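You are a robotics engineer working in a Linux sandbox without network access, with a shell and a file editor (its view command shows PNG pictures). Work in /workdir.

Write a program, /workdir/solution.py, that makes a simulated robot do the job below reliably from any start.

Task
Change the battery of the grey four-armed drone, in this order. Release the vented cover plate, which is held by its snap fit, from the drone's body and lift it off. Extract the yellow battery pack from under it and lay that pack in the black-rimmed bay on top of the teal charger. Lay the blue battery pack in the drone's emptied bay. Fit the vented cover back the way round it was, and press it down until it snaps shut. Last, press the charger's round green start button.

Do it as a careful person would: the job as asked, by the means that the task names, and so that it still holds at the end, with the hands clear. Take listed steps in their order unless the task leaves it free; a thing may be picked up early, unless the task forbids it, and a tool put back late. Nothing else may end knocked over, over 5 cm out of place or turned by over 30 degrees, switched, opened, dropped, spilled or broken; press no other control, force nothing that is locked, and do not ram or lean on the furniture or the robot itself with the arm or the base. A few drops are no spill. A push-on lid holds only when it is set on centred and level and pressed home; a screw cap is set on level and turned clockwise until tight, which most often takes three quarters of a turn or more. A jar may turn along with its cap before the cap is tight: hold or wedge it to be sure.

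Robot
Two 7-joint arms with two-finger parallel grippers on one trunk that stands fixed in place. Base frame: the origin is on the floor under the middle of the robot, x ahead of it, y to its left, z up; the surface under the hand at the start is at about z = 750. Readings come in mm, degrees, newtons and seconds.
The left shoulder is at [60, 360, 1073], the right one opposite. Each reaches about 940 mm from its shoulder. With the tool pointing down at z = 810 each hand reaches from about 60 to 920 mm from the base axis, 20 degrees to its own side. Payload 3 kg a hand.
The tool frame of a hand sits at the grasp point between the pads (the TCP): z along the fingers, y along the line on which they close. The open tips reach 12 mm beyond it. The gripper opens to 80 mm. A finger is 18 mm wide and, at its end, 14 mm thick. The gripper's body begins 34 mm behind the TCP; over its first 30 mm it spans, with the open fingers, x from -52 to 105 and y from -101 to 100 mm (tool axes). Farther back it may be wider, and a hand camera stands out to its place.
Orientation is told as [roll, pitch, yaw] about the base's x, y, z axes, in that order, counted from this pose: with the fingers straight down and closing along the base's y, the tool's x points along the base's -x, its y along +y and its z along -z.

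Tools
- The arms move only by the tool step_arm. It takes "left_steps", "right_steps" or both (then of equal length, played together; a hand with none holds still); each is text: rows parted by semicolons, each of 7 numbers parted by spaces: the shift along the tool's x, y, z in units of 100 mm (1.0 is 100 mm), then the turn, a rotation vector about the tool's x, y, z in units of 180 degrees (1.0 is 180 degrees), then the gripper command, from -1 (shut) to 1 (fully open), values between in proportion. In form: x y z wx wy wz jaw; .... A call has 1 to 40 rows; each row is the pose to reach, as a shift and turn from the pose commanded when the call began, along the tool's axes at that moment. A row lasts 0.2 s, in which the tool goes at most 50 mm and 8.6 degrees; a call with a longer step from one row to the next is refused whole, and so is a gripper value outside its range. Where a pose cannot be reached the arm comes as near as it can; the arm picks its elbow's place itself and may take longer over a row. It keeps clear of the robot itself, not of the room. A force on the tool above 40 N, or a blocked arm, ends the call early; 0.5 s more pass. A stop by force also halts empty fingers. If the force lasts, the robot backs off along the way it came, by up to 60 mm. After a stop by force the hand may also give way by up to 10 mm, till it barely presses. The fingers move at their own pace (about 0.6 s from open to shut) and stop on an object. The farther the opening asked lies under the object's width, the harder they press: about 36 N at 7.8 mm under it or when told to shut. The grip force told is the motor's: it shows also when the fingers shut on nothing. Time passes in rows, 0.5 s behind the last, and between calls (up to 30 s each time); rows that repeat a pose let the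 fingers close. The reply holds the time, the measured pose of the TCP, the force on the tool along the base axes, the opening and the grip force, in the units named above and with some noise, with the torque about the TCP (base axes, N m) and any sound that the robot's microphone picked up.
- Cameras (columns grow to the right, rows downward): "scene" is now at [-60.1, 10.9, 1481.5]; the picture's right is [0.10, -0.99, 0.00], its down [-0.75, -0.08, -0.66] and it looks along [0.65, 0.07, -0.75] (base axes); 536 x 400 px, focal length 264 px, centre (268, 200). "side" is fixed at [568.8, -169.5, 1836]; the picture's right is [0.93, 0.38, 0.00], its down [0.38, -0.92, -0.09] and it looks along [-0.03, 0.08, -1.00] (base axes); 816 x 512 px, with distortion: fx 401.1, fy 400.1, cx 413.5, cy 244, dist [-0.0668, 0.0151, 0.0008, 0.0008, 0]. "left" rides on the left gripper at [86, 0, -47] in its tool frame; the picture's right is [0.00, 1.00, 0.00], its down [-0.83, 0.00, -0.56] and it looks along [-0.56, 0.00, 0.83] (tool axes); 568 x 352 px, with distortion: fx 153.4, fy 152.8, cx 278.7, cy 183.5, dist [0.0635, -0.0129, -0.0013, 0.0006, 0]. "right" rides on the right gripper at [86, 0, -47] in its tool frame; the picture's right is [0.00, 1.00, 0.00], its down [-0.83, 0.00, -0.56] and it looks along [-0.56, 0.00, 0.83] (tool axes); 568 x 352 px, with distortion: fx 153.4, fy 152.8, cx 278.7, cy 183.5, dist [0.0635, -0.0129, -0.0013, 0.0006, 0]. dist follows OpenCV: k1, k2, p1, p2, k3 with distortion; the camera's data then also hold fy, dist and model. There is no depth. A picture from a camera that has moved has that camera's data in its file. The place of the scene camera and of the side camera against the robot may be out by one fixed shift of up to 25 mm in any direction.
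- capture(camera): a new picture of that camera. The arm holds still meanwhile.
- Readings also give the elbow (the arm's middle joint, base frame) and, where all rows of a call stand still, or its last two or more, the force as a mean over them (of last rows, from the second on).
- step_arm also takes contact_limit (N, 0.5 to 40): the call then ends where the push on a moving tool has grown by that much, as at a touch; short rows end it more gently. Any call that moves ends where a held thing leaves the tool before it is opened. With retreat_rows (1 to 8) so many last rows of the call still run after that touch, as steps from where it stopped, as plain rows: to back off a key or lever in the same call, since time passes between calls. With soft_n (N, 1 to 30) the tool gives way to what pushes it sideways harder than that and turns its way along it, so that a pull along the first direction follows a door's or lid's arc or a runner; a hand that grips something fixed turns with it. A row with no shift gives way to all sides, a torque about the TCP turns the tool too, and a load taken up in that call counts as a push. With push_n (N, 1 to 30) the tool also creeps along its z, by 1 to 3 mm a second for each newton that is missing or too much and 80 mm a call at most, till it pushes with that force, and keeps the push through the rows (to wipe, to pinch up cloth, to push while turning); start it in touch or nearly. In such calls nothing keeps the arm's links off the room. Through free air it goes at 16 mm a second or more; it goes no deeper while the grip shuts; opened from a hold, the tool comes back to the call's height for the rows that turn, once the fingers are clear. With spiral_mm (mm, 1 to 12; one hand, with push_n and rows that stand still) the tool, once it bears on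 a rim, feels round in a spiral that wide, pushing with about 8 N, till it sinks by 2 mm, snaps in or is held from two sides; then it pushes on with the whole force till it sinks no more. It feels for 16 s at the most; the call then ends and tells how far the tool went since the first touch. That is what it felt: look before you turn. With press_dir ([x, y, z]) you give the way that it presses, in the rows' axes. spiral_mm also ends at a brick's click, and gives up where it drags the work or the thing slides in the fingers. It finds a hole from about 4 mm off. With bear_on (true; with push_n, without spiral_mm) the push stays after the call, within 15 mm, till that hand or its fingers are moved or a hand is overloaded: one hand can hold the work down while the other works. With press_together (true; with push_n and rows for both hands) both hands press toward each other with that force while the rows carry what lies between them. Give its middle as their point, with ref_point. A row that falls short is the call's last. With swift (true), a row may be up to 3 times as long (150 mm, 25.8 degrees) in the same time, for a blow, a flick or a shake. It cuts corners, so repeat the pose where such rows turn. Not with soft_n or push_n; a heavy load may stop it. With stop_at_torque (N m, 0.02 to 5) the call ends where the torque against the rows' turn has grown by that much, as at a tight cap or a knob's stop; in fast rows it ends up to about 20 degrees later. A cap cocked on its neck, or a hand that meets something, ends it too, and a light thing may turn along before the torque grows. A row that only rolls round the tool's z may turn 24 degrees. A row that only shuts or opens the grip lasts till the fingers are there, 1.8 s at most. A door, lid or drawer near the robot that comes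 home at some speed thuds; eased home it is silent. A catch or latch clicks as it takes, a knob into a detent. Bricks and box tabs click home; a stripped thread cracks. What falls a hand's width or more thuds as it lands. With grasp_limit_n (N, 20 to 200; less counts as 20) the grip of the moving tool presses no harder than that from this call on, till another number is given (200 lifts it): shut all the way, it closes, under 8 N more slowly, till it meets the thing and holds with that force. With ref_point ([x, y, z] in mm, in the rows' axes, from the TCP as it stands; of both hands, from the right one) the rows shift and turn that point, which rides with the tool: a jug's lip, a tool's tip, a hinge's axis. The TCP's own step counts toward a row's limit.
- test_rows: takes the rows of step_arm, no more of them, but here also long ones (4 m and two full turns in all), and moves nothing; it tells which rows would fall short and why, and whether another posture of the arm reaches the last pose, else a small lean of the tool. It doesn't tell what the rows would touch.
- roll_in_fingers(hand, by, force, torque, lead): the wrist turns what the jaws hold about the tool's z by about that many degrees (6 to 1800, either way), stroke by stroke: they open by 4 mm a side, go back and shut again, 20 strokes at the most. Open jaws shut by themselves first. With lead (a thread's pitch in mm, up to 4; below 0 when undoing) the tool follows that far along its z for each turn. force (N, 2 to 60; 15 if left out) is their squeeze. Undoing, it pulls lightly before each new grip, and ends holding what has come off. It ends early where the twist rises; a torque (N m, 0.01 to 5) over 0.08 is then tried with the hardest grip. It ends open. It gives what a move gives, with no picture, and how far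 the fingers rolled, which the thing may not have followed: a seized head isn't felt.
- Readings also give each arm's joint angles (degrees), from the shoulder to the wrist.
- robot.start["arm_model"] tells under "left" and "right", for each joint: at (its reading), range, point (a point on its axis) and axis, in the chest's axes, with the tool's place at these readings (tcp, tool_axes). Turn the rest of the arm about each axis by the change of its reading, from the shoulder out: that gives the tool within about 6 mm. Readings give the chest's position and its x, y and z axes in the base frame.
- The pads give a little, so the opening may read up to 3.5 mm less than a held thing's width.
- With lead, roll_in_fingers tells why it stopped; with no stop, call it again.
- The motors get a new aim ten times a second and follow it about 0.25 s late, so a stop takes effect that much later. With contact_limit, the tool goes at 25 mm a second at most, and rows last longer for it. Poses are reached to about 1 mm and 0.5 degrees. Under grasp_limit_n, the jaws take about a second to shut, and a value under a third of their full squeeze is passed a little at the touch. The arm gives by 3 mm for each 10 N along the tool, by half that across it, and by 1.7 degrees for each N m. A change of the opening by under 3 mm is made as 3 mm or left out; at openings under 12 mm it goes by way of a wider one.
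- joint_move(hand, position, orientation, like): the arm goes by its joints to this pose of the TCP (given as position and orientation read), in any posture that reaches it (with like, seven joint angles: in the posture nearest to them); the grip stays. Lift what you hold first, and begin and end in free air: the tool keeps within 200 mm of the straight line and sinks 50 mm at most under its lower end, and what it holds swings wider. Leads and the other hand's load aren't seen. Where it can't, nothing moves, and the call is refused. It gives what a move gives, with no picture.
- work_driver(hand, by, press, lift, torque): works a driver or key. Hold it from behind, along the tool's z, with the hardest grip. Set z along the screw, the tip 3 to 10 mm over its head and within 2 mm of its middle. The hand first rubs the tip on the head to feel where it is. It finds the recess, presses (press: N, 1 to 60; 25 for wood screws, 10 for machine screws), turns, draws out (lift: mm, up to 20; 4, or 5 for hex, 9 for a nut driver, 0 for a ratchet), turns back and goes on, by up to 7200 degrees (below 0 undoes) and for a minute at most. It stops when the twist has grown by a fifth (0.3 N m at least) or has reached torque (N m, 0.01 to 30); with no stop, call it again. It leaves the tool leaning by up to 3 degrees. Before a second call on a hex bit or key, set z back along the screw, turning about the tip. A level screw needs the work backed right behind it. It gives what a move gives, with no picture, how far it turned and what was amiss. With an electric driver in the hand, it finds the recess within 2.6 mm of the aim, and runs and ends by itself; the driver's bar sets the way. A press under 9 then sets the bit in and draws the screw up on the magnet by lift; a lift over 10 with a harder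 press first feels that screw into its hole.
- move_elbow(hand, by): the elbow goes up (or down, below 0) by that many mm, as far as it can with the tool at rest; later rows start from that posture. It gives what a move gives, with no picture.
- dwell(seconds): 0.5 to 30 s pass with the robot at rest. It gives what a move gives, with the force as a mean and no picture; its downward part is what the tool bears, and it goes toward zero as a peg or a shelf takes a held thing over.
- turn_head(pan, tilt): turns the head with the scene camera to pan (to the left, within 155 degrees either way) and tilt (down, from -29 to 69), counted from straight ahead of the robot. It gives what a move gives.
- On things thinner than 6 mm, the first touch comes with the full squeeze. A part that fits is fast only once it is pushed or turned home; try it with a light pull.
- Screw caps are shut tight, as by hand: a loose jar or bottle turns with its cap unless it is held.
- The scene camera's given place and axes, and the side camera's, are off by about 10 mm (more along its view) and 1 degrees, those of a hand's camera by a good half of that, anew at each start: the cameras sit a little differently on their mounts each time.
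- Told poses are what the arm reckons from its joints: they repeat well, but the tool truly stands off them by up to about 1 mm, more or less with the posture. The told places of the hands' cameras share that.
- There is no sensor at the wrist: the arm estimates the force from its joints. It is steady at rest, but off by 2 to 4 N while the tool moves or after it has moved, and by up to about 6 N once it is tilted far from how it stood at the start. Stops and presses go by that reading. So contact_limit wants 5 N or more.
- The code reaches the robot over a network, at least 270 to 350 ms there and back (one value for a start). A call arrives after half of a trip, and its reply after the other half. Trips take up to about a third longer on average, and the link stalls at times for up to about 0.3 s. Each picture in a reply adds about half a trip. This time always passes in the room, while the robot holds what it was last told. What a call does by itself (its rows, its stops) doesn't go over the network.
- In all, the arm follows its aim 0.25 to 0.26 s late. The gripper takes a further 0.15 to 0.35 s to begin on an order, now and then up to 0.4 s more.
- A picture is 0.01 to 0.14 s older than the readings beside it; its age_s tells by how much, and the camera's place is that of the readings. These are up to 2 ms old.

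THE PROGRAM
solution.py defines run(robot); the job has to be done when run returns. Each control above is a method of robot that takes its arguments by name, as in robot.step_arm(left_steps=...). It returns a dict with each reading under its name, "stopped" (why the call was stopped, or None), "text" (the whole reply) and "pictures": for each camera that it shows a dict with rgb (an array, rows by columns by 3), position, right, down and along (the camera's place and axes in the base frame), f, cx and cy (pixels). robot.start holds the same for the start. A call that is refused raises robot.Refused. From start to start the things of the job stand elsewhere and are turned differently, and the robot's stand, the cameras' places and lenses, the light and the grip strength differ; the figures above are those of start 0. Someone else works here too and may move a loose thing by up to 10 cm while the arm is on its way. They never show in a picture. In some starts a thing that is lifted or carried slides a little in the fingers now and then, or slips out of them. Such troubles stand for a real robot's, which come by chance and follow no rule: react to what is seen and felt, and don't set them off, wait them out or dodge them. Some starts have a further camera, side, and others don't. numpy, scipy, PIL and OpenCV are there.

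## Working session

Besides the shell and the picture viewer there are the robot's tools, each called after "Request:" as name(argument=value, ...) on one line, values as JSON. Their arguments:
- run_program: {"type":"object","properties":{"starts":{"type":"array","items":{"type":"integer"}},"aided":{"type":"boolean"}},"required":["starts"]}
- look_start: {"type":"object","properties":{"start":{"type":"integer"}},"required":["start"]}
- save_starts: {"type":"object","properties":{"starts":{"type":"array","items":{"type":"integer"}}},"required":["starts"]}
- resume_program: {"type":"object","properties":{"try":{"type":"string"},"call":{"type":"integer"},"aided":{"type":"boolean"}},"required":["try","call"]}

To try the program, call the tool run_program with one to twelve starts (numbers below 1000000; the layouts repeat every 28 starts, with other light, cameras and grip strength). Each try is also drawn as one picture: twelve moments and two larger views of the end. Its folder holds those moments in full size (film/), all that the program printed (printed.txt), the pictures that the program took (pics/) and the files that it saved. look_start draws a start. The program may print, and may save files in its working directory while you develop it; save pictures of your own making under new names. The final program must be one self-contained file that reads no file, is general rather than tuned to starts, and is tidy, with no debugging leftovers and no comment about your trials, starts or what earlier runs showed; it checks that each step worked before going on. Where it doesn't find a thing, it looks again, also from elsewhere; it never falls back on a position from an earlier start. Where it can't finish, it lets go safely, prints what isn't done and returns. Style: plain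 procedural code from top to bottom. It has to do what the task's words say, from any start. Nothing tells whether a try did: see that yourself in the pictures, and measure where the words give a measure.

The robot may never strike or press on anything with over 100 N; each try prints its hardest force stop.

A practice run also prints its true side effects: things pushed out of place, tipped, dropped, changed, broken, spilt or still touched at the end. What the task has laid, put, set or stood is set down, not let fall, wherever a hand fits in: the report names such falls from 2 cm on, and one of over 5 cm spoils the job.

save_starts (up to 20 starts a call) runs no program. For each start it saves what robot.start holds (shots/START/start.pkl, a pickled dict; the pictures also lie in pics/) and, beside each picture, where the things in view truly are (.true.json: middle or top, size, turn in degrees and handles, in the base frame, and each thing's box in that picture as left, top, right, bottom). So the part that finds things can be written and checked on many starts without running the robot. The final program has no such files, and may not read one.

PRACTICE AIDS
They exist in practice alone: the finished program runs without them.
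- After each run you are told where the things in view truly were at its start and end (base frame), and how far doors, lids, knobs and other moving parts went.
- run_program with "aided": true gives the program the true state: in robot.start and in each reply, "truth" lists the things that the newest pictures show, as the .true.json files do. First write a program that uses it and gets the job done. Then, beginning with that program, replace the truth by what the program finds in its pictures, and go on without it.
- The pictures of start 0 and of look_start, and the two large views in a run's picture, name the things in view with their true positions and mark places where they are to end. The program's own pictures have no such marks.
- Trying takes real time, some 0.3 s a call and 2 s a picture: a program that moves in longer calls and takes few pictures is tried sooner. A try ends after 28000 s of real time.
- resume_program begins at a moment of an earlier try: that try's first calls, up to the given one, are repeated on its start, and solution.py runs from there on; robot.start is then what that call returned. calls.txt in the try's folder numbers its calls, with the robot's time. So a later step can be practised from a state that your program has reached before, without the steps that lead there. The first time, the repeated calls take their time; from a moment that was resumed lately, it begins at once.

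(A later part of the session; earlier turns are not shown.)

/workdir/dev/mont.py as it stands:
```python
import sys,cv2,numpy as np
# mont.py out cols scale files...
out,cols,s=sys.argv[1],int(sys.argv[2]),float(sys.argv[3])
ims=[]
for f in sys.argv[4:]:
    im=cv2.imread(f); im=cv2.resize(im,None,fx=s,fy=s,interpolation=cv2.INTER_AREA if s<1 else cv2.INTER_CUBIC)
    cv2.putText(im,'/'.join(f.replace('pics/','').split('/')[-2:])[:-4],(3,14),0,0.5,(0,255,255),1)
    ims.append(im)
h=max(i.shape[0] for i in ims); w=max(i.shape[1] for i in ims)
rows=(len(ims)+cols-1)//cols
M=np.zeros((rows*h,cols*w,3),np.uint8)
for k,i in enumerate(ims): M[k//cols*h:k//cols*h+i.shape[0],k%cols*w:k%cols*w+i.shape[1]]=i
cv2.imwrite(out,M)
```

Request:
run_program(starts=[0], aided=true)

```text
start 0: the program ran to its end; ended at 41 s after 30 calls; force stops 0; side effects: none; picture: runs/003_start0/film.png
truly, at the start (base frame, mm): drone frame middle [415.0, 187.0, 780.0], turned -90.0 degrees; yellow battery pack middle [415.0, 169.0, 790.0], turned -90.0 degrees; charger bay top [862.0, -344.0, 780.0], turned -90.0 degrees; blue battery pack middle [359.0, -134.0, 760.0], turned 113.0 degrees; drone battery bay top [415.0, 169.0, 753.0], turned -102.0 degrees; charger start button middle [796.0, -420.0, 782.0], slid to -0.0 (shut 0.0, open 2.0); vented cover middle [419.0, 170.0, 796.0], turned -90.0 degrees; space key middle [615.0, 167.0, 755.0], slid to -0.0 (shut 0.0, open 1.0); left alt key middle [612.0, 236.0, 755.0], slid to -0.0 (shut 0.0, open 1.0); letter v key middle [632.0, 196.0, 756.0], slid to -0.0 (shut 0.0, open 1.0); letter b key middle [632.0, 177.0, 756.0], slid to -0.0 (shut 0.0, open 1.0); letter c key middle [631.0, 214.0, 756.0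], slid to -0.0 (shut 0.0, open 1.0); letter n key middle [633.0, 159.0, 756.0], slid to -0.0 (shut 0.0, open 1.0); letter x key middle [630.0, 233.0, 756.0], slid to -0.0 (shut 0.0, open 1.0); function key middle [611.0, 262.0, 755.0], slid to -0.0 (shut 0.0, open 1.0); letter m key middle [634.0, 140.0, 756.0], slid to -0.0 (shut 0.0, open 1.0)
truly, at the end (base frame, mm): drone frame middle [415.0, 187.0, 780.0], turned -90.0 degrees; yellow battery pack middle [415.0, 169.0, 790.0], turned -90.0 degrees; charger bay top [862.0, -344.0, 780.0], turned -90.0 degrees; blue battery pack middle [359.0, -134.0, 760.0], turned 113.0 degrees; drone battery bay top [415.0, 169.0, 753.0], turned -102.0 degrees; charger start button middle [796.0, -420.0, 782.0], slid to -0.0 (shut 0.0, open 2.0); battery charger middle [830.0, -370.0, 769.0], turned -90.0 degrees; charger mode dial middle [856.0, -420.0, 789.0], turned to 0.0 degrees (shut 0.0, open 90.0); sponge middle [780.0, -235.0, 766.0]; steel parts dish middle [688.0, -400.0, 771.0], turned -90.0 degrees; alcohol spray trigger middle [804.0, -515.0, 930.0], turned to -0.0 degrees (shut 0.0, open 20.0); insulating tape middle [682.0, -225.0, 759.0], turned -90.0 degrees; alcohol spray middle [835.0, -515.0, 862.0], turned 0.0 degrees; pen pot middle [720.0, -522.0, 799.0], turned -90.0 degrees; brushless motor middle [599.0, -334.0, 762.0], turned 60.0 degrees; mouse menu button middle [690.0, -153.0, 767.0], slid to -0.0 (shut 0.0, open 1.0)
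truly, parts that move: charger start button slides from 0 (shut) to 2 (open) mm: -0 at the start, -0 to -0 on the way, -0 at the end; space key slides from 0 (shut) to 1 (open) mm: -0 at the start, -0 to -0 on the way, -0 at the end; left alt key slides from 0 (shut) to 1 (open) mm: -0 at the start, -0 to -0 on the way, -0 at the end; letter v key slides from 0 (shut) to 1 (open) mm: -0 at the start, -0 to -0 on the way, -0 at the end; letter b key slides from 0 (shut) to 1 (open) mm: -0 at the start, -0 to -0 on the way, -0 at the end; letter c key slides from 0 (shut) to 1 (open) mm: -0 at the start, -0 to -0 on the way, -0 at the end; letter n key slides from 0 (shut) to 1 (open) mm: -0 at the start, -0 to -0 on the way, -0 at the end; letter x key slides from 0 (shut) to 1 (open) mm: -0 at the start, -0 to -0 on the way, -0 at the end
eft_joint angles: [18.7, -5.7, 9.5, 155.0, 1.8, 30.5, 26.8]
left_elbow: [102.0, 331.1, 1396.0]
right_position: [502.4, -251.6, 1053.9]
right_orientation: [0.0, -0.1, 0.0]
right_force: [-0.3, -0.5, -0.1]
right_wrist_torque: [0.08, -0.07, -0.02]
right_opening: 79.9
right_gripper_force: 0.2
right_joint angles: [5.6, -14.8, 7.8, 137.5, 2.4, 57.1, 11.9]
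right_elbow: [57.0, -348.9, 1398.9]
left joints allow a turn about the tool's z of: [240.0, -90.0]
chest position: [-0.1, 0.2, 1073.0]
chest axes: [[1.0, 0.0, 0.0002], [0.0, 1.0, 0.0], [-0.0002, 0.0, 1.0]]
head pan, tilt: [6.0, 48.8]
dict_keys([])
dict_keys(['stopped', 'text', 'taken', 'truth', 'pictures']) taken
 left t 4.0 [463.8, 170.4, 845.3] [-0.3, 34.1, -0.3] F [-2.4, -2.4, -1.6] T [-0.05, -0.04, 0.06] open 79.9 0.2 stop None {}
 left t 6.3 [450.0, 169.9, 840.5] [0.0, -0.1, 0.3] F [-0.2, -0.5, 0.1] T [-0.03, -0.04, 0.04] open 79.9 0.1 stop None {}
 left t 8.0 [379.0, 169.7, 839.8] [0.0, -0.2, 0.3] F [1.6, 0.9, -1.7] T [-0.15, 0.17, 0.08] open 79.9 0.1 stop None {}
 left t 10.2 [339.2, 170.1, 840.4] [-0.1, -20.2, -0.1] F [0.6, -1.1, -2.3] T [0.18, -0.13, -0.04] open 79.9 0.0 stop None {}
 left t 12.5 [419.6, 169.8, 860.4] [0.0, 0.0, 0.0] F [-2.8, -1.3, -2.0] T [0.0, -0.36, -0.09] open 79.9 0.0 stop None {}
 left t 15.9 [419.0, 119.8, 840.3] [0.2, 0.0, 90.2] F [1.4, 0.0, -0.4] T [-0.09, 0.19, 0.03] open 79.9 0.1 stop None {}
 left t 18.8 [420.0, 76.0, 815.3] [0.2, -15.1, 90.0] F [-0.3, -2.8, -1.4] T [0.12, -0.06, 0.04] open 79.9 0.0 stop None {}
 left t 21.2 [418.6, 74.3, 869.9] [-0.1, -0.3, 89.9] F [-0.6, -1.6, -1.2] T [0.08, -0.1, -0.05] open 79.9 0.1 stop None {}
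 left t 24.6 [419.0, 169.2, 870.3] [0.0, 0.0, 0.1] F [-0.6, -3.0, 0.2] T [0.28, -0.04, -0.1] open 79.9 0.1 stop None {}
 left t 27.8 [418.2, 219.7, 839.6] [-0.2, -0.2, -89.9] F [-1.0, -3.9, -0.3] T [0.31, -0.25, 0.03] open 79.9 0.0 stop None {}
 left t 29.7 [418.4, 280.7, 829.7] [0.3, -15.1, -90.2] F [-0.5, -3.8, -2.2] T [0.33, -0.14, 0.02] open 79.9 0.1 stop None {}
 left t 32.0 [419.0, 280.3, 950.3] [0.1, 0.2, -89.9] F [-0.5, -0.2, -2.2] T [-0.11, -0.01, 0.01] open 79.9 0.0 stop None {}
 left t 35.3 [418.8, 319.8, 999.7] [-0.3, 0.0, 0.3] F [-0.9, -1.3, -2.9] T [0.06, -0.1, 0.04] open 79.9 0.1 stop None {}
 right t 37.3 [699.9, -329.7, 960.7] [0.0, 0.1, 0.0] F [-1.6, 1.9, -0.3] T [-0.08, -0.13, -0.12] open 79.9 0.1 stop None {}
 right t 40.2 [780.2, -329.2, 900.1] [0.0, 0.1, 0.0] F [0.8, 1.0, 1.7] T [-0.14, 0.21, 0.0] open 79.9 0.0 stop None {}
```

```bash
cd /workdir; ls runs/003_start0 runs/003_start0/pics; cat runs/003_start0/calls.txt | cut -c1-150 | head -8; head -c 3000 runs/003_start0/printed.txt; python3 dev/mont.py v/a.png 2 1.6 $(ls runs/003_start0/pics/*left.png | tail -n +2 | head -6)
```

```text
runs/003_start0:
calls.txt
film
film.png
log.pkl
pics
printed.txt
solution.py

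runs/003_start0/pics:
000_left.json
000_left.png
000_right.json
000_right.png
000_scene.json
000_scene.png
000_side.json
000_side.png
002_left.json
002_left.png
004_left.json
004_left.png
007_left.json
007_left.png
009_left.json
009_left.png
011_left.json
011_left.png
015_left.json
015_left.png
018_left.json
018_left.png
023_left.json
023_left.png
026_left.json
026_left.png
031_right.json
031_right.png
032_scene.json
032_scene.png
033_side.json
033_side.png
035_right.json
035_right.png
036_scene.json
036_scene.png
1 1.7 s step_arm
2 2.0 s capture
3 4.0 s step_arm
4 4.3 s capture
5 6.3 s step_arm
6 6.7 s capture
7 8.0 s step_arm
8 8.3 s capture
dict_keys(['stopped', 'text', 't', 'left_position', 'left_orientation', 'left_force', 'left_wrist_torque', 'left_opening', 'left_gripper_force', 'left_joint angles', 'left_elbow', 'right_position', 'right_orientation', 'right_force', 'right_wrist_torque', 'right_opening', 'right_gripper_force', 'right_joint angles', 'right_elbow', 'chest position', 'chest axes', 'head pan, tilt', 'truth', 'pictures', 'arm_model'])
[{'name': 'drone frame', 'centre': [415.0, 187.0, 780.0], 'size': [247.0, 311.0, 61.0], 'yaw': -90.0, 'tilt': 0, 'foot_top_z': [750.0, 811.0]}, {'name': 'yellow battery pack', 'centre': [415.0, 169.0, 790.0], 'size': [70.0, 26.0, 20.0], 'yaw': -90.0, 'tilt': 0, 'foot_top_z': [780.0, 800.0]}, {'name': 'charger bay', 'top': [862.0, -344.0, 780.0], 'size': [74.0, 30.0], 'yaw': -90.0}, {'name': 'blue battery pack', 'centre': [359.0, -134.0, 760.0], 'size': [70.0, 26.0, 20.0], 'yaw': 113.0, 'tilt': 0, 'foot_top_z': [750.0, 770.0]}, {'name': 'drone battery bay', 'top': [415.0, 169.0, 753.0], 'size': [74.0, 30.0], 'yaw': -102.0}, {'name': 'charger start button', 'centre': [796.0, -420.0, 782.0], 'handles': [[796.0, -420.0, 785.0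]], 'moves': 'slides', 'axis': [0.0, 0.0, -1.0], 'now': -0.0, 'shut_open': [0.0, 2.0]}, {'name': 'vented cover', 'centre': [419.0, 170.0, 796.0], 'size': [133.0, 103.0, 17.0], 'yaw': -90.0, 'tilt': 0, 'foot_top_z': [787.0, 804.0]}, {'name': 'space key', 'centre': [615.0, 167.0, 755.0], 'handles': [[615.0, 167.0, 756.0]], 'moves': 'slides', 'axis': [0.05, 0.0, -1.0], 'now': -0.0, 'shut_open': [0.0, 1.0]}, {'name': 'left alt key', 'centre': [612.0, 236.0, 755.0], 'handles': [[612.0, 236.0, 756.0]], 'moves': 'slides', 'axis': [0.05, 0.0, -1.0], 'now': -0.0, 'shut_open': [0.0, 1.0]}, {'name': 'letter v key', 'centre': [632.0, 196.0, 756.0], 'handles': [[632.0, 196.0, 757.0]], 'moves': 'slides', 'axis': [0.05, 0.0, -1.0], 'now': -0.0, 'shut_open': [0.0, 1.0]}, {'n
 left t 1.7 [418.6, 169.9, 900.2] [0.0, -0.1, 0.1] F [0.3, -2.3, 0.6] T [0.12, 0.11, 0.09] open 79.9 0.0 stop None {}
dict_keys(['stopped', 'text', 't', 'left_position', 'left_orientation', 'left_force', 'left_wrist_torque', 'left_opening', 'left_gripper_force', 'left_joint angles', 'left_elbow', 'right_position', 'right_orientation', 'right_force', 'right_wrist_torque', 'right_opening', 'right_gripper_force', 'right_joint angles', 'right_elbow', "left joints allow a turn about the tool's z of", 'chest position', 'chest axes', 'head pan, tilt', 'truth', 'pictures'])
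t: 1.7
left_position: [418.6, 169.9, 900.2]
left_orientation: [0.0, -0.1, 0.1]
left_force: [0.3, -2.3, 0.6]
left_wrist_torque: [0.12, 0.11, 0.09]
left_opening: 79.9
left_gripper_force: 0.0
left_joint angles: [18.7, -5.7, 9.5, 155.0, 1.8, 30.5, 26.8]
left_elbow: [102.0, 331.1, 1396.0]
right_position: [502.4, -251.6, 1053.9]
right_orientation: [0.0, -0.1, 0.0]
right_force: [-0.3, -0.5, -0.1]
right_wrist_torque: [0.08, -0.07, -0.02]
right_opening: 79.9
right_gripper_force: 0.2
right_joint angles: [5.6, -14
```

View /workdir/v/a.png

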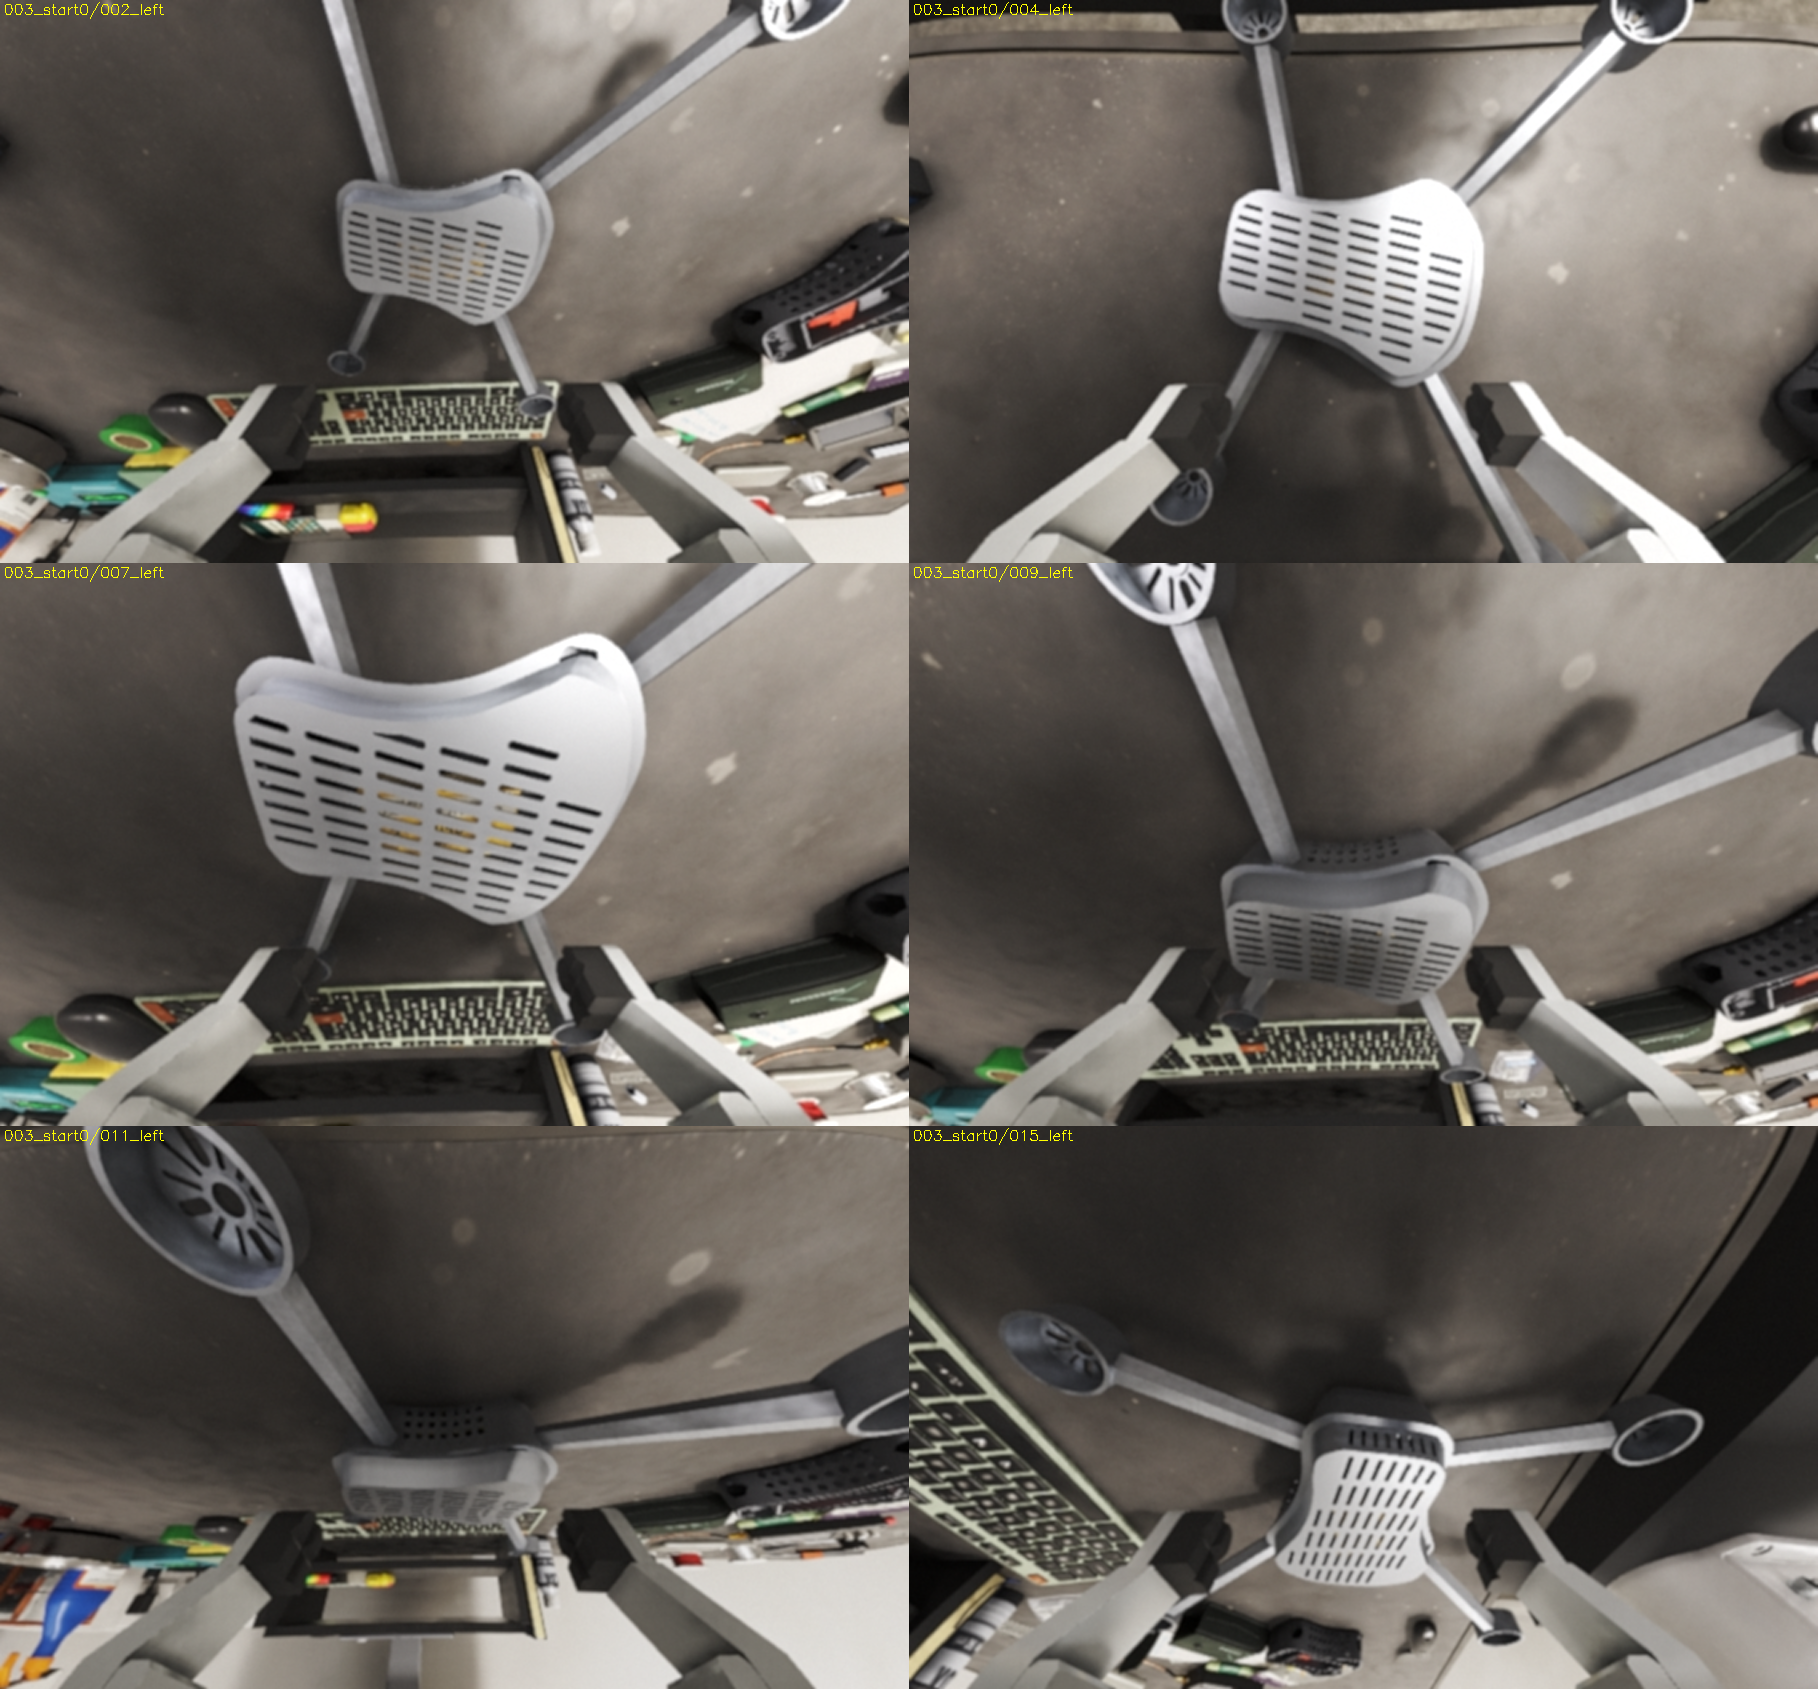

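```bash
cd /workdir; P=runs/003_start0/pics; python3 dev/mont.py v/a.png 2 1.6 $P/018_left.png $P/023_left.png $P/026_left.png $P/031_right.png $P/035_right.png $P/036_scene.png
```

```text
(no output)
```

View /workdir/v/a.png

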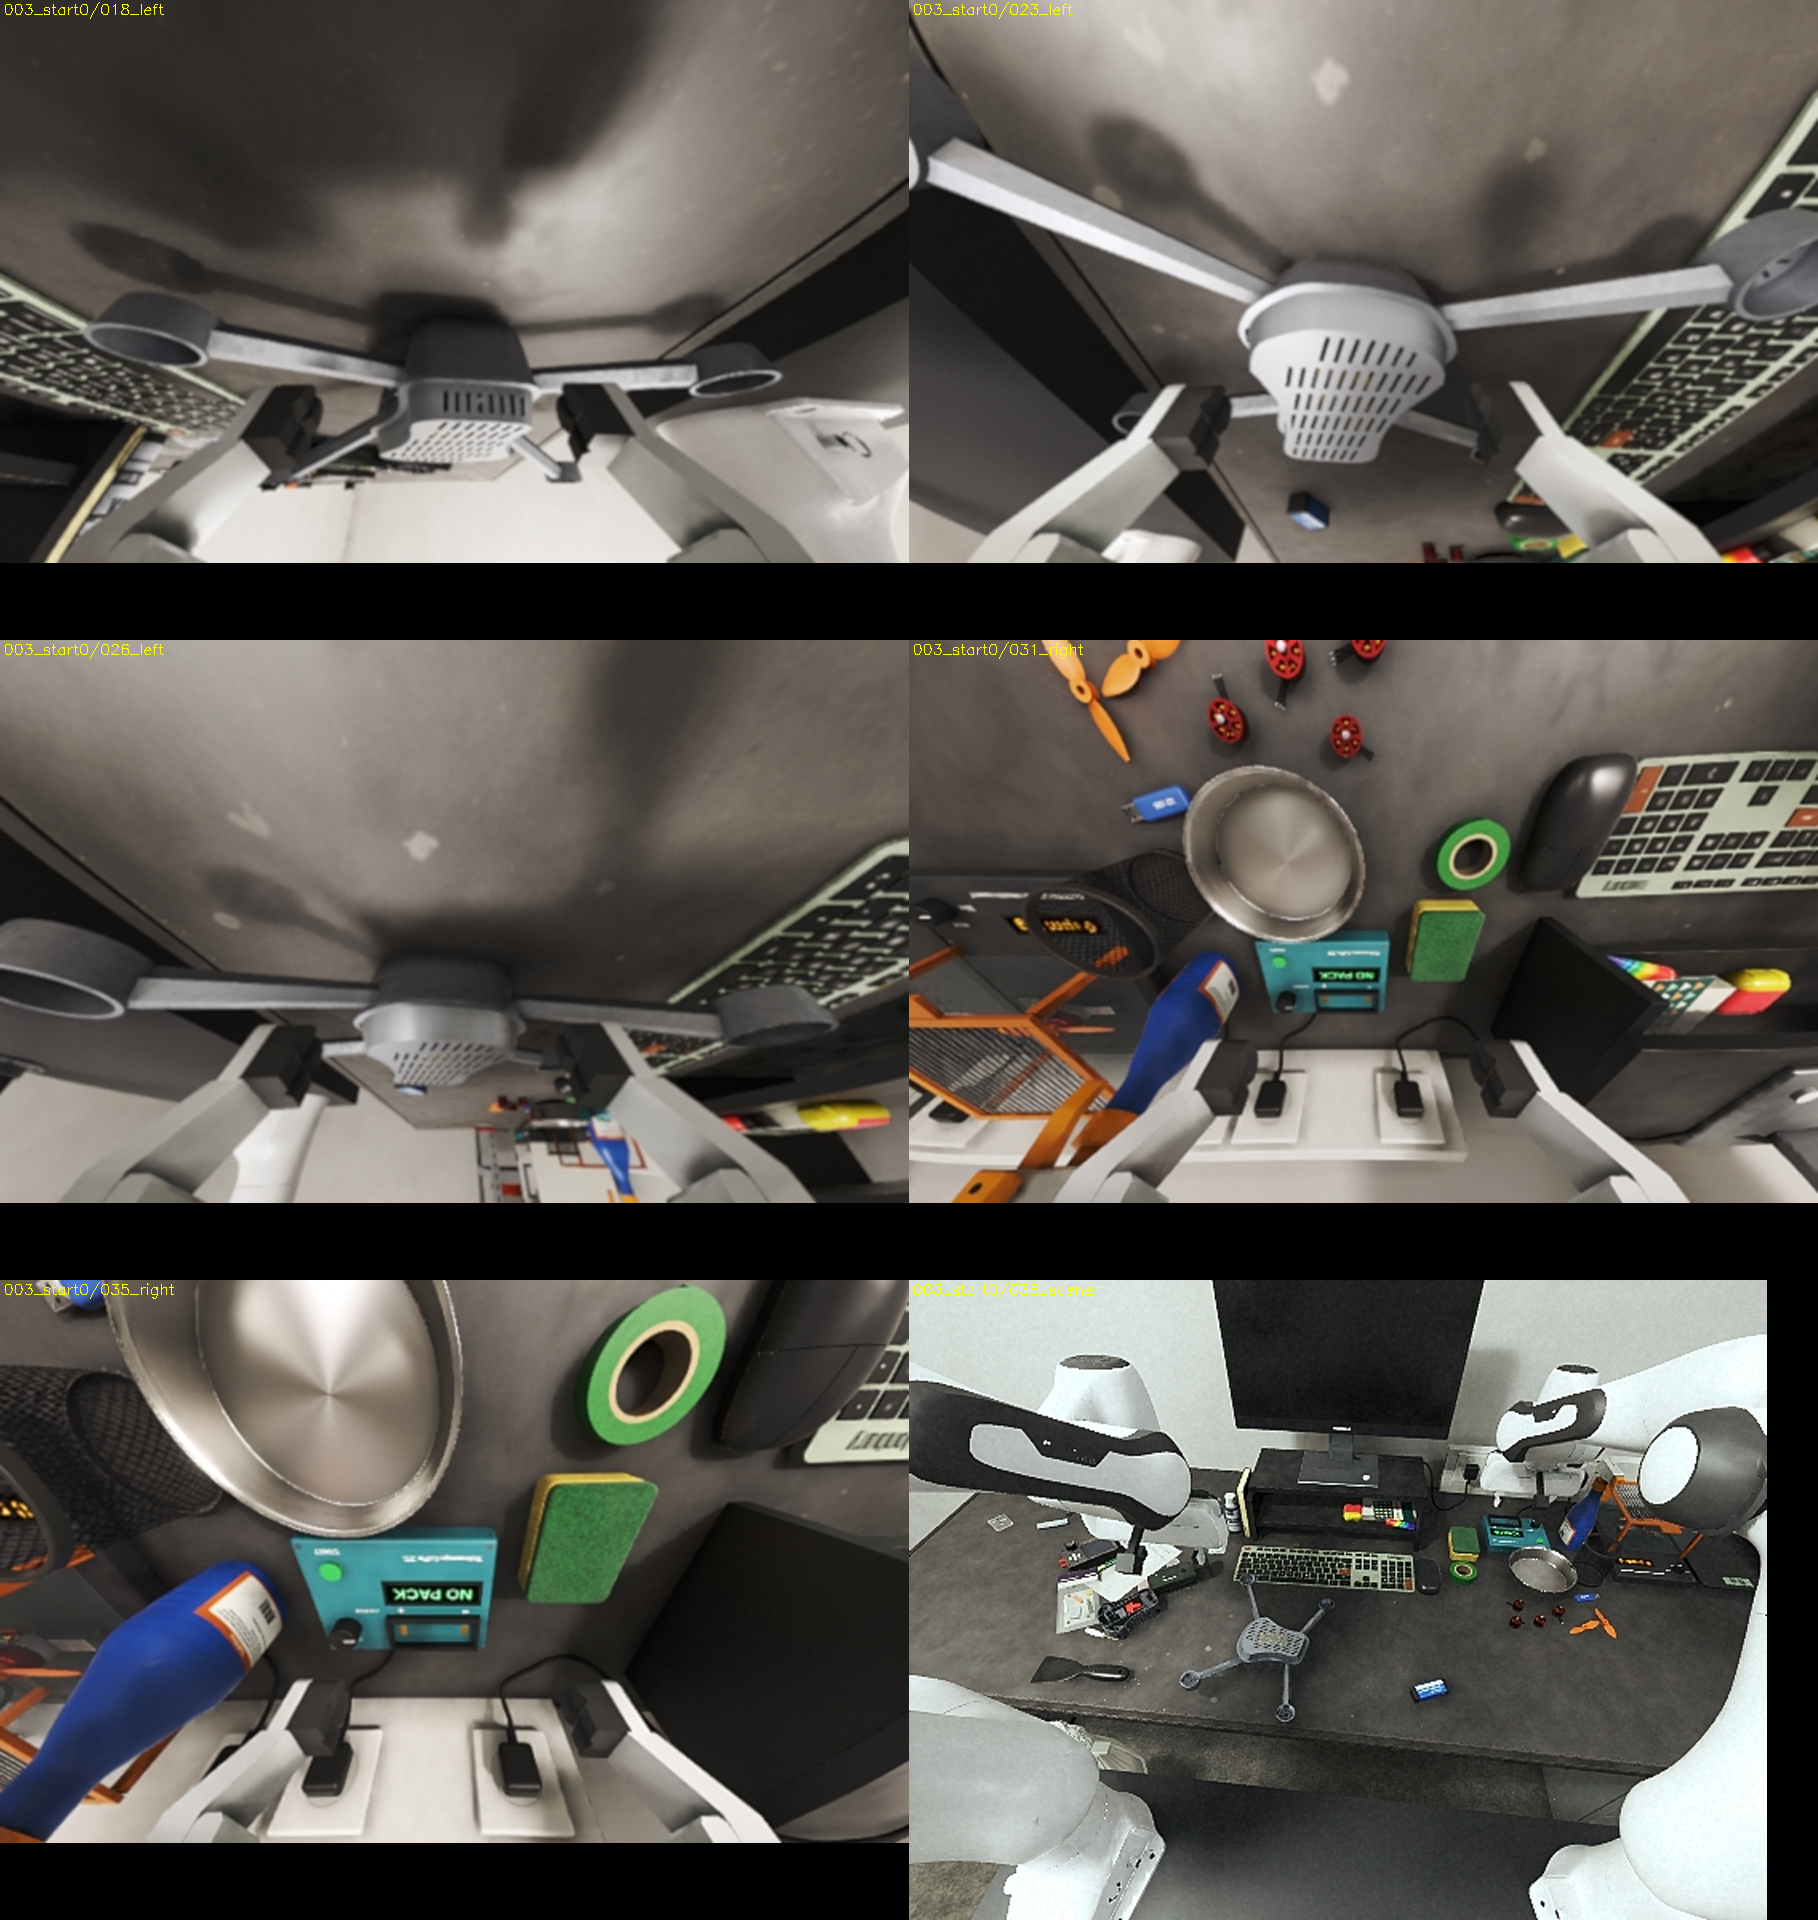

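```bash
cd /workdir; cat > dev/geo.py <<'E'
import numpy as np, cv2, pickle, json
from scipy.spatial.transform import Rotation as Rot
np.set_printoptions(precision=2,suppress=True,linewidth=200)
def project(c,P):
    d=np.asarray(P,float)-c['position']
    z=d@c['along']; z=np.where(z>1e-3,z,np.nan)
    x=d@c['right']/z; y=d@c['down']/z
    if c.get('dist') is not None:
        k1,k2,p1,p2,k3=c['dist']; r2=x*x+y*y; r2=np.where(r2<6,r2,np.nan)
        g=1+r2*(k1+r2*(k2+r2*k3))
        x,y=x*g+2*p1*x*y+p2*(r2+2*x*x), y*g+p1*(r2+2*y*y)+2*p2*x*y
    return np.stack([c['f']*x+c['cx'],c.get('fy',c['f'])*y+c['cy']],-1)
def rays(c,uv):
    uv=np.asarray(uv,float)
    xd=(uv[...,0]-c['cx'])/c['f']; yd=(uv[...,1]-c['cy'])/c.get('fy',c['f']); x,y=xd,yd
    if c.get('dist') is not None:
        k1,k2,p1,p2,k3=c['dist']
        for _ in range(15):
            r2=x*x+y*y; g=1+r2*(k1+r2*(k2+r2*k3))
            x,y=(xd-2*p1*x*y-p2*(r2+2*x*x))/g,(yd-p1*(r2+2*y*y)-2*p2*x*y)/g
    return x[...,None]*c['right']+y[...,None]*c['down']+c['along']
def hit(c,uv,z):
    d=rays(c,uv); return c['position']+d*((z-c['position'][2])/d[...,2])[...,None]
def ortho(c,ctr,half,res,yaw=0,grid=0):
    # picture: up=+x(local), left=+y(local)
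    n0=int(2*half[0]/res); n1=int(2*half[1]/res)
    a=half[0]-(np.arange(n0)+.5)*res; b=half[1]-(np.arange(n1)+.5)*res
    A,B=np.meshgrid(a,b,indexing='ij'); cs,sn=np.cos(np.radians(yaw)),np.sin(np.radians(yaw))
    P=np.stack([ctr[0]+cs*A-sn*B,ctr[1]+sn*A+cs*B,np.full_like(A,ctr[2])],-1)
    uv=np.nan_to_num(project(c,P),nan=-9).astype(np.float32)
    im=cv2.remap(c['rgb'],uv[...,0],uv[...,1],cv2.INTER_CUBIC)
    if grid:
        im=im.copy()
        for g in range(-int(half[0]//grid)*grid,int(half[0])+1,grid):
            r=int((half[0]-g)/res)
            for h in range(-int(half[1]//grid)*grid,int(half[1])+1,grid):
                q=int((half[1]-h)/res); cv2.drawMarker(im,(q,r),(255,0,0) if g and h else (0,255,0),0,5,1)
            cv2.putText(im,str(g),(0,r+4),0,.35,(255,255,0),1)
        for h in range(-int(half[1]//grid)*grid,int(half[1])+1,grid):
            cv2.putText(im,str(h),(int((half[1]-h)/res)-8,10),0,.35,(255,255,0),1)
    return im
def load(path):
    c=json.load(open(path[:-4]+'.json'))
    c={k:(np.array(v,float) if isinstance(v,list) else v) for k,v in c.items()}
    c['rgb']=cv2.imread(path)[...,::-1].copy(); return c
def save(path,ims,cols=None):
    if not isinstance(ims,list): ims=[ims]
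    ims=[np.dstack([i]*3) if i.ndim==2 else i for i in ims]
    cols=cols or len(ims)
    h=max(i.shape[0] for i in ims); w=max(i.shape[1] for i in ims)
    M=np.zeros(((len(ims)+cols-1)//cols*h,cols*w,3),np.uint8)
    for k,i in enumerate(ims): M[k//cols*h:k//cols*h+i.shape[0],k%cols*w:k%cols*w+i.shape[1]]=np.clip(i,0,255)
    cv2.imwrite(path,M[...,::-1])
E
cat > dev/t.py <<'E'
from geo import *
P='../runs/003_start0/pics/'
save('../v/a.png',[ortho(load(P+n+'_left.png'),[415,169,804],(70,85),0.2,grid=10) for n in ['002','004','007','015']],2)
E
cd dev; python3 t.py
```

```text
(no output)
```

View /workdir/v/a.png

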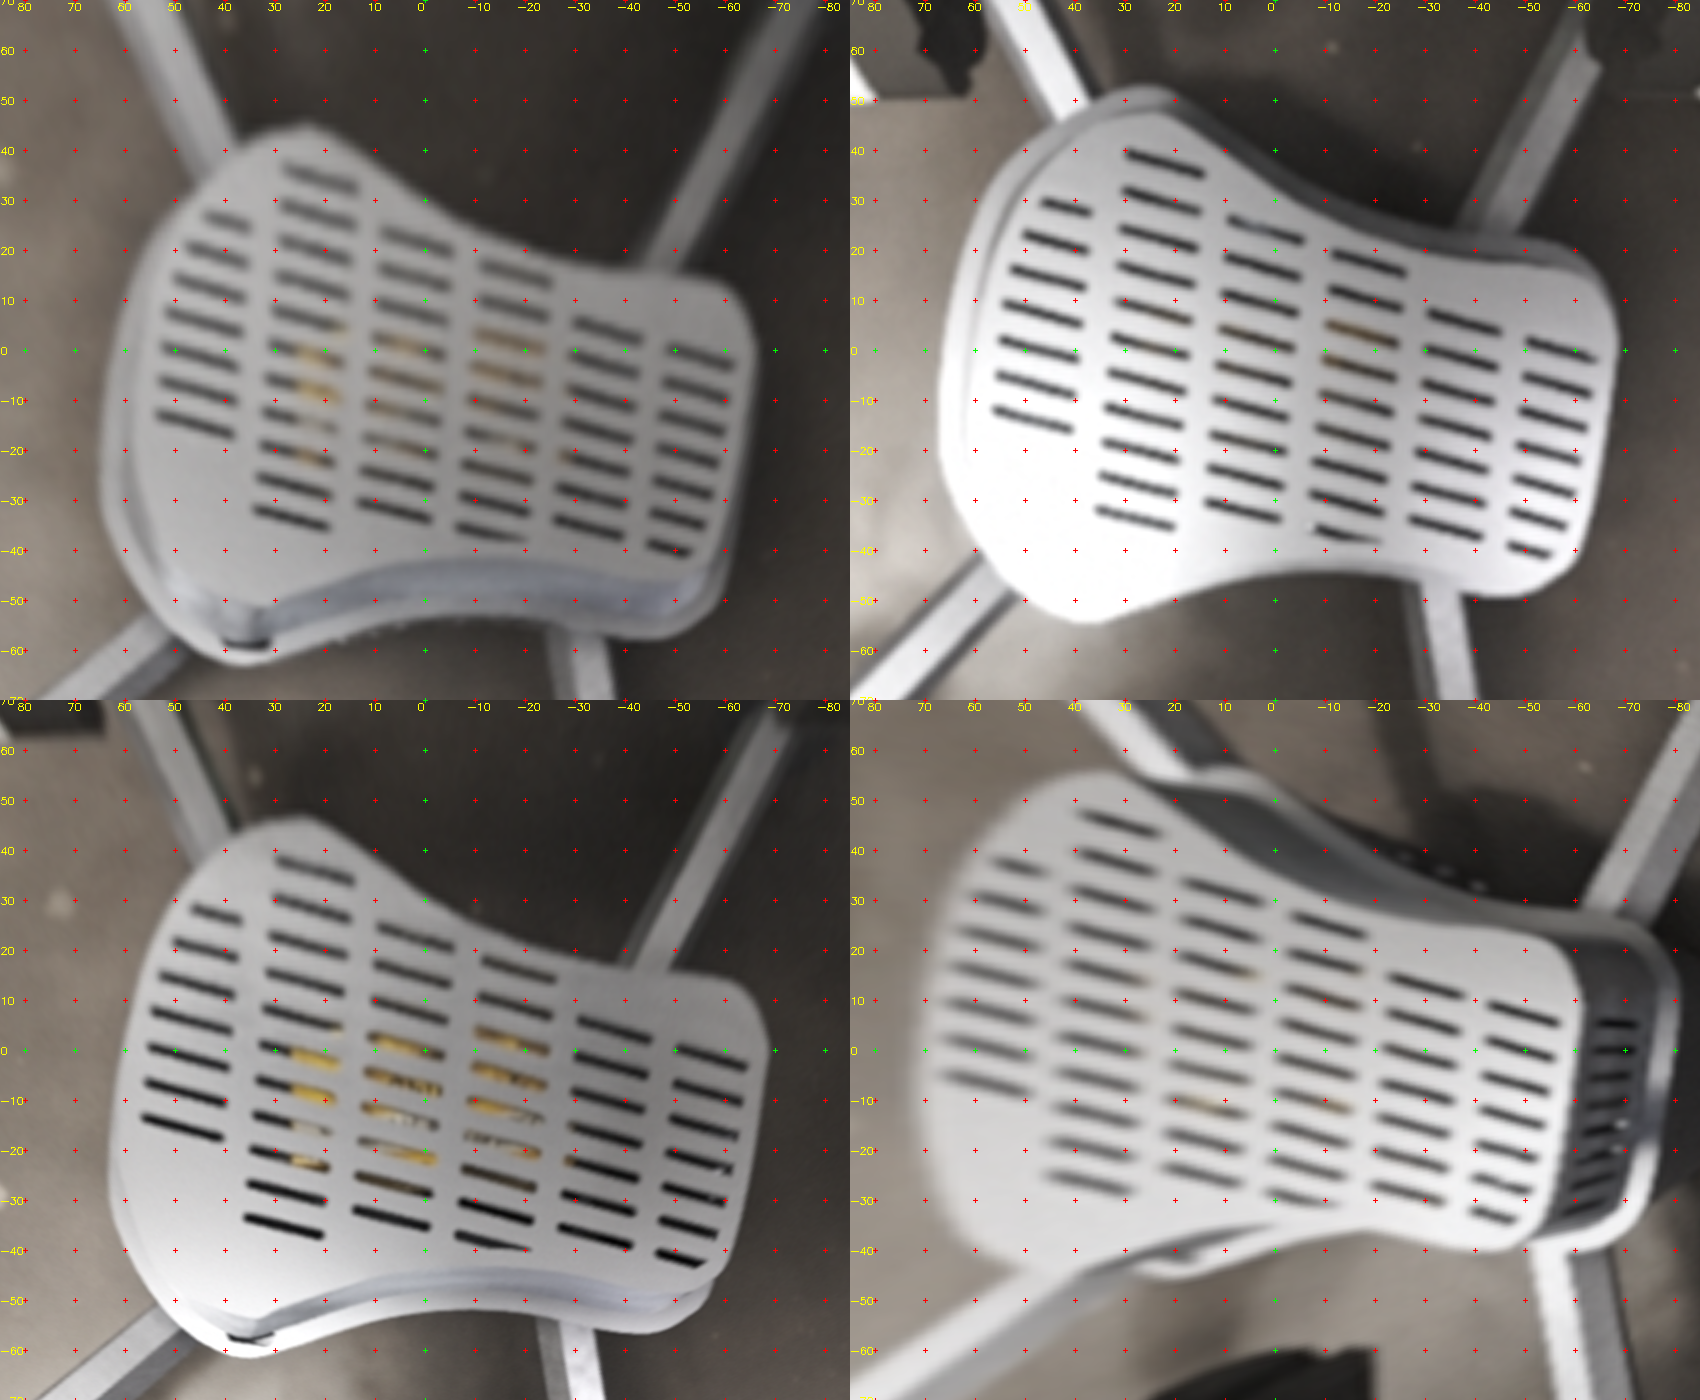

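```bash
cd /workdir/dev; cat > t.py <<'E'
from geo import *
from scipy.optimize import least_squares
from scipy import ndimage as ndi
P='../runs/003_start0/pics/'
names=['002','004','007','015','023']
cams=[load(P+n+'_left.png') for n in names]
def fixcam(c,e):
    c=dict(c); M=np.stack([c['right'],c['down'],c['along']],1)
    U,_,Vt=np.linalg.svd(M); M=U@Vt
    c['position']=c['position']+M@e[:3]; M=M@Rot.from_rotvec(np.radians(e[3:])).as_matrix()
    c['right'],c['down'],c['along']=M.T; return c
res=.25; half=(80,70)
def blobs(c,ctr,yaw):
    im=ortho(c,ctr,half,res,yaw); g=im[...,2].astype(np.float32)
    cl=cv2.morphologyEx(g,cv2.MORPH_CLOSE,np.ones((1,21),np.uint8))
    d=(cl-g)/(cl+5)
    lab,n=ndi.label(d>0.15); out=[]
    for i,s in enumerate(ndi.find_objects(lab)):
        m=lab==i+1; L=(s[0].stop-s[0].start)*res; W=(s[1].stop-s[1].start)*res
        if 7<L<20 and W<5:
            r,q=ndi.center_of_mass(d*m); r=(s[0].stop+s[0].start-1)/2; out.append([half[0]-(r+.5)*res,half[1]-(q+.5)*res,L])
    return np.array(out),im
ims=[];B=[]
for c in cams:
    b,im=blobs(c,[415,169,804],-102); B.append(b); ims.append(ortho(c,[415,169,804],half,res,-102,10))
save('../v/a.png',ims,3)
b=B[1]
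for col in range(6):
    u=-45+20.3*col; s=b[abs(b[:,0]-u)<9]; s=s[np.argsort(s[:,1])]; print(s.T)
E
python3 t.py
```

```text
[[-44.5  -45.25 -46.25 -47.   -47.38 -47.25 -46.75]
 [-23.77 -16.8   -9.74  -2.6    4.61  11.88  19.21]
 [ 17.5   17.5   17.5   17.5   16.75  14.5   11.5 ]]
[[-20.25 -21.12 -22.   -22.88 -23.75 -24.62 -25.25 -26.25 -27.38 -28.38 -29.12 -29.88]
 [-38.8  -32.1  -25.34 -18.5  -11.57  -4.56   2.54   9.7   16.99  24.37  31.84  47.86]
 [ 17.    16.75  17.    17.25  17.    17.25  17.    17.    17.25  17.25  17.25   8.75]]
[[  0.38  -0.38  -1.25  -2.25  -3.12  -4.    -4.88  -5.88  -6.75]
 [-32.81 -26.09 -19.33 -12.52  -5.58   1.44   8.54  15.71  22.96]
 [ 16.75  16.75  17.    16.5   16.75  17.    17.25  16.75  17.  ]]
[[ 21.75  20.38  19.62  18.88  18.25  17.25  16.38  15.5   14.75]
 [-33.44 -27.05 -20.44 -13.8   -7.02  -0.17   6.74  13.76  20.88]
 [ 14.    16.75  16.75  16.75  16.5   16.5   16.25  16.5   16.5 ]]
[[ 40.75  40.    39.12  38.5   37.62  36.75  35.88  39.25]
 [-27.73 -21.15 -14.43  -7.63  -0.78   6.15  13.2   27.4 ]
 [ 16.5   16.5   16.25  16.    16.25  16.5   16.25  13.  ]]
[[ 58.    58.5   58.38  57.62  57.25  56.62  56.  ]
 [-28.66 -22.15 -15.47  -8.76  -1.99   4.89  11.82]
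 [ 10.    13.    13.75  14.25  15.    15.25  15.5 ]]
```

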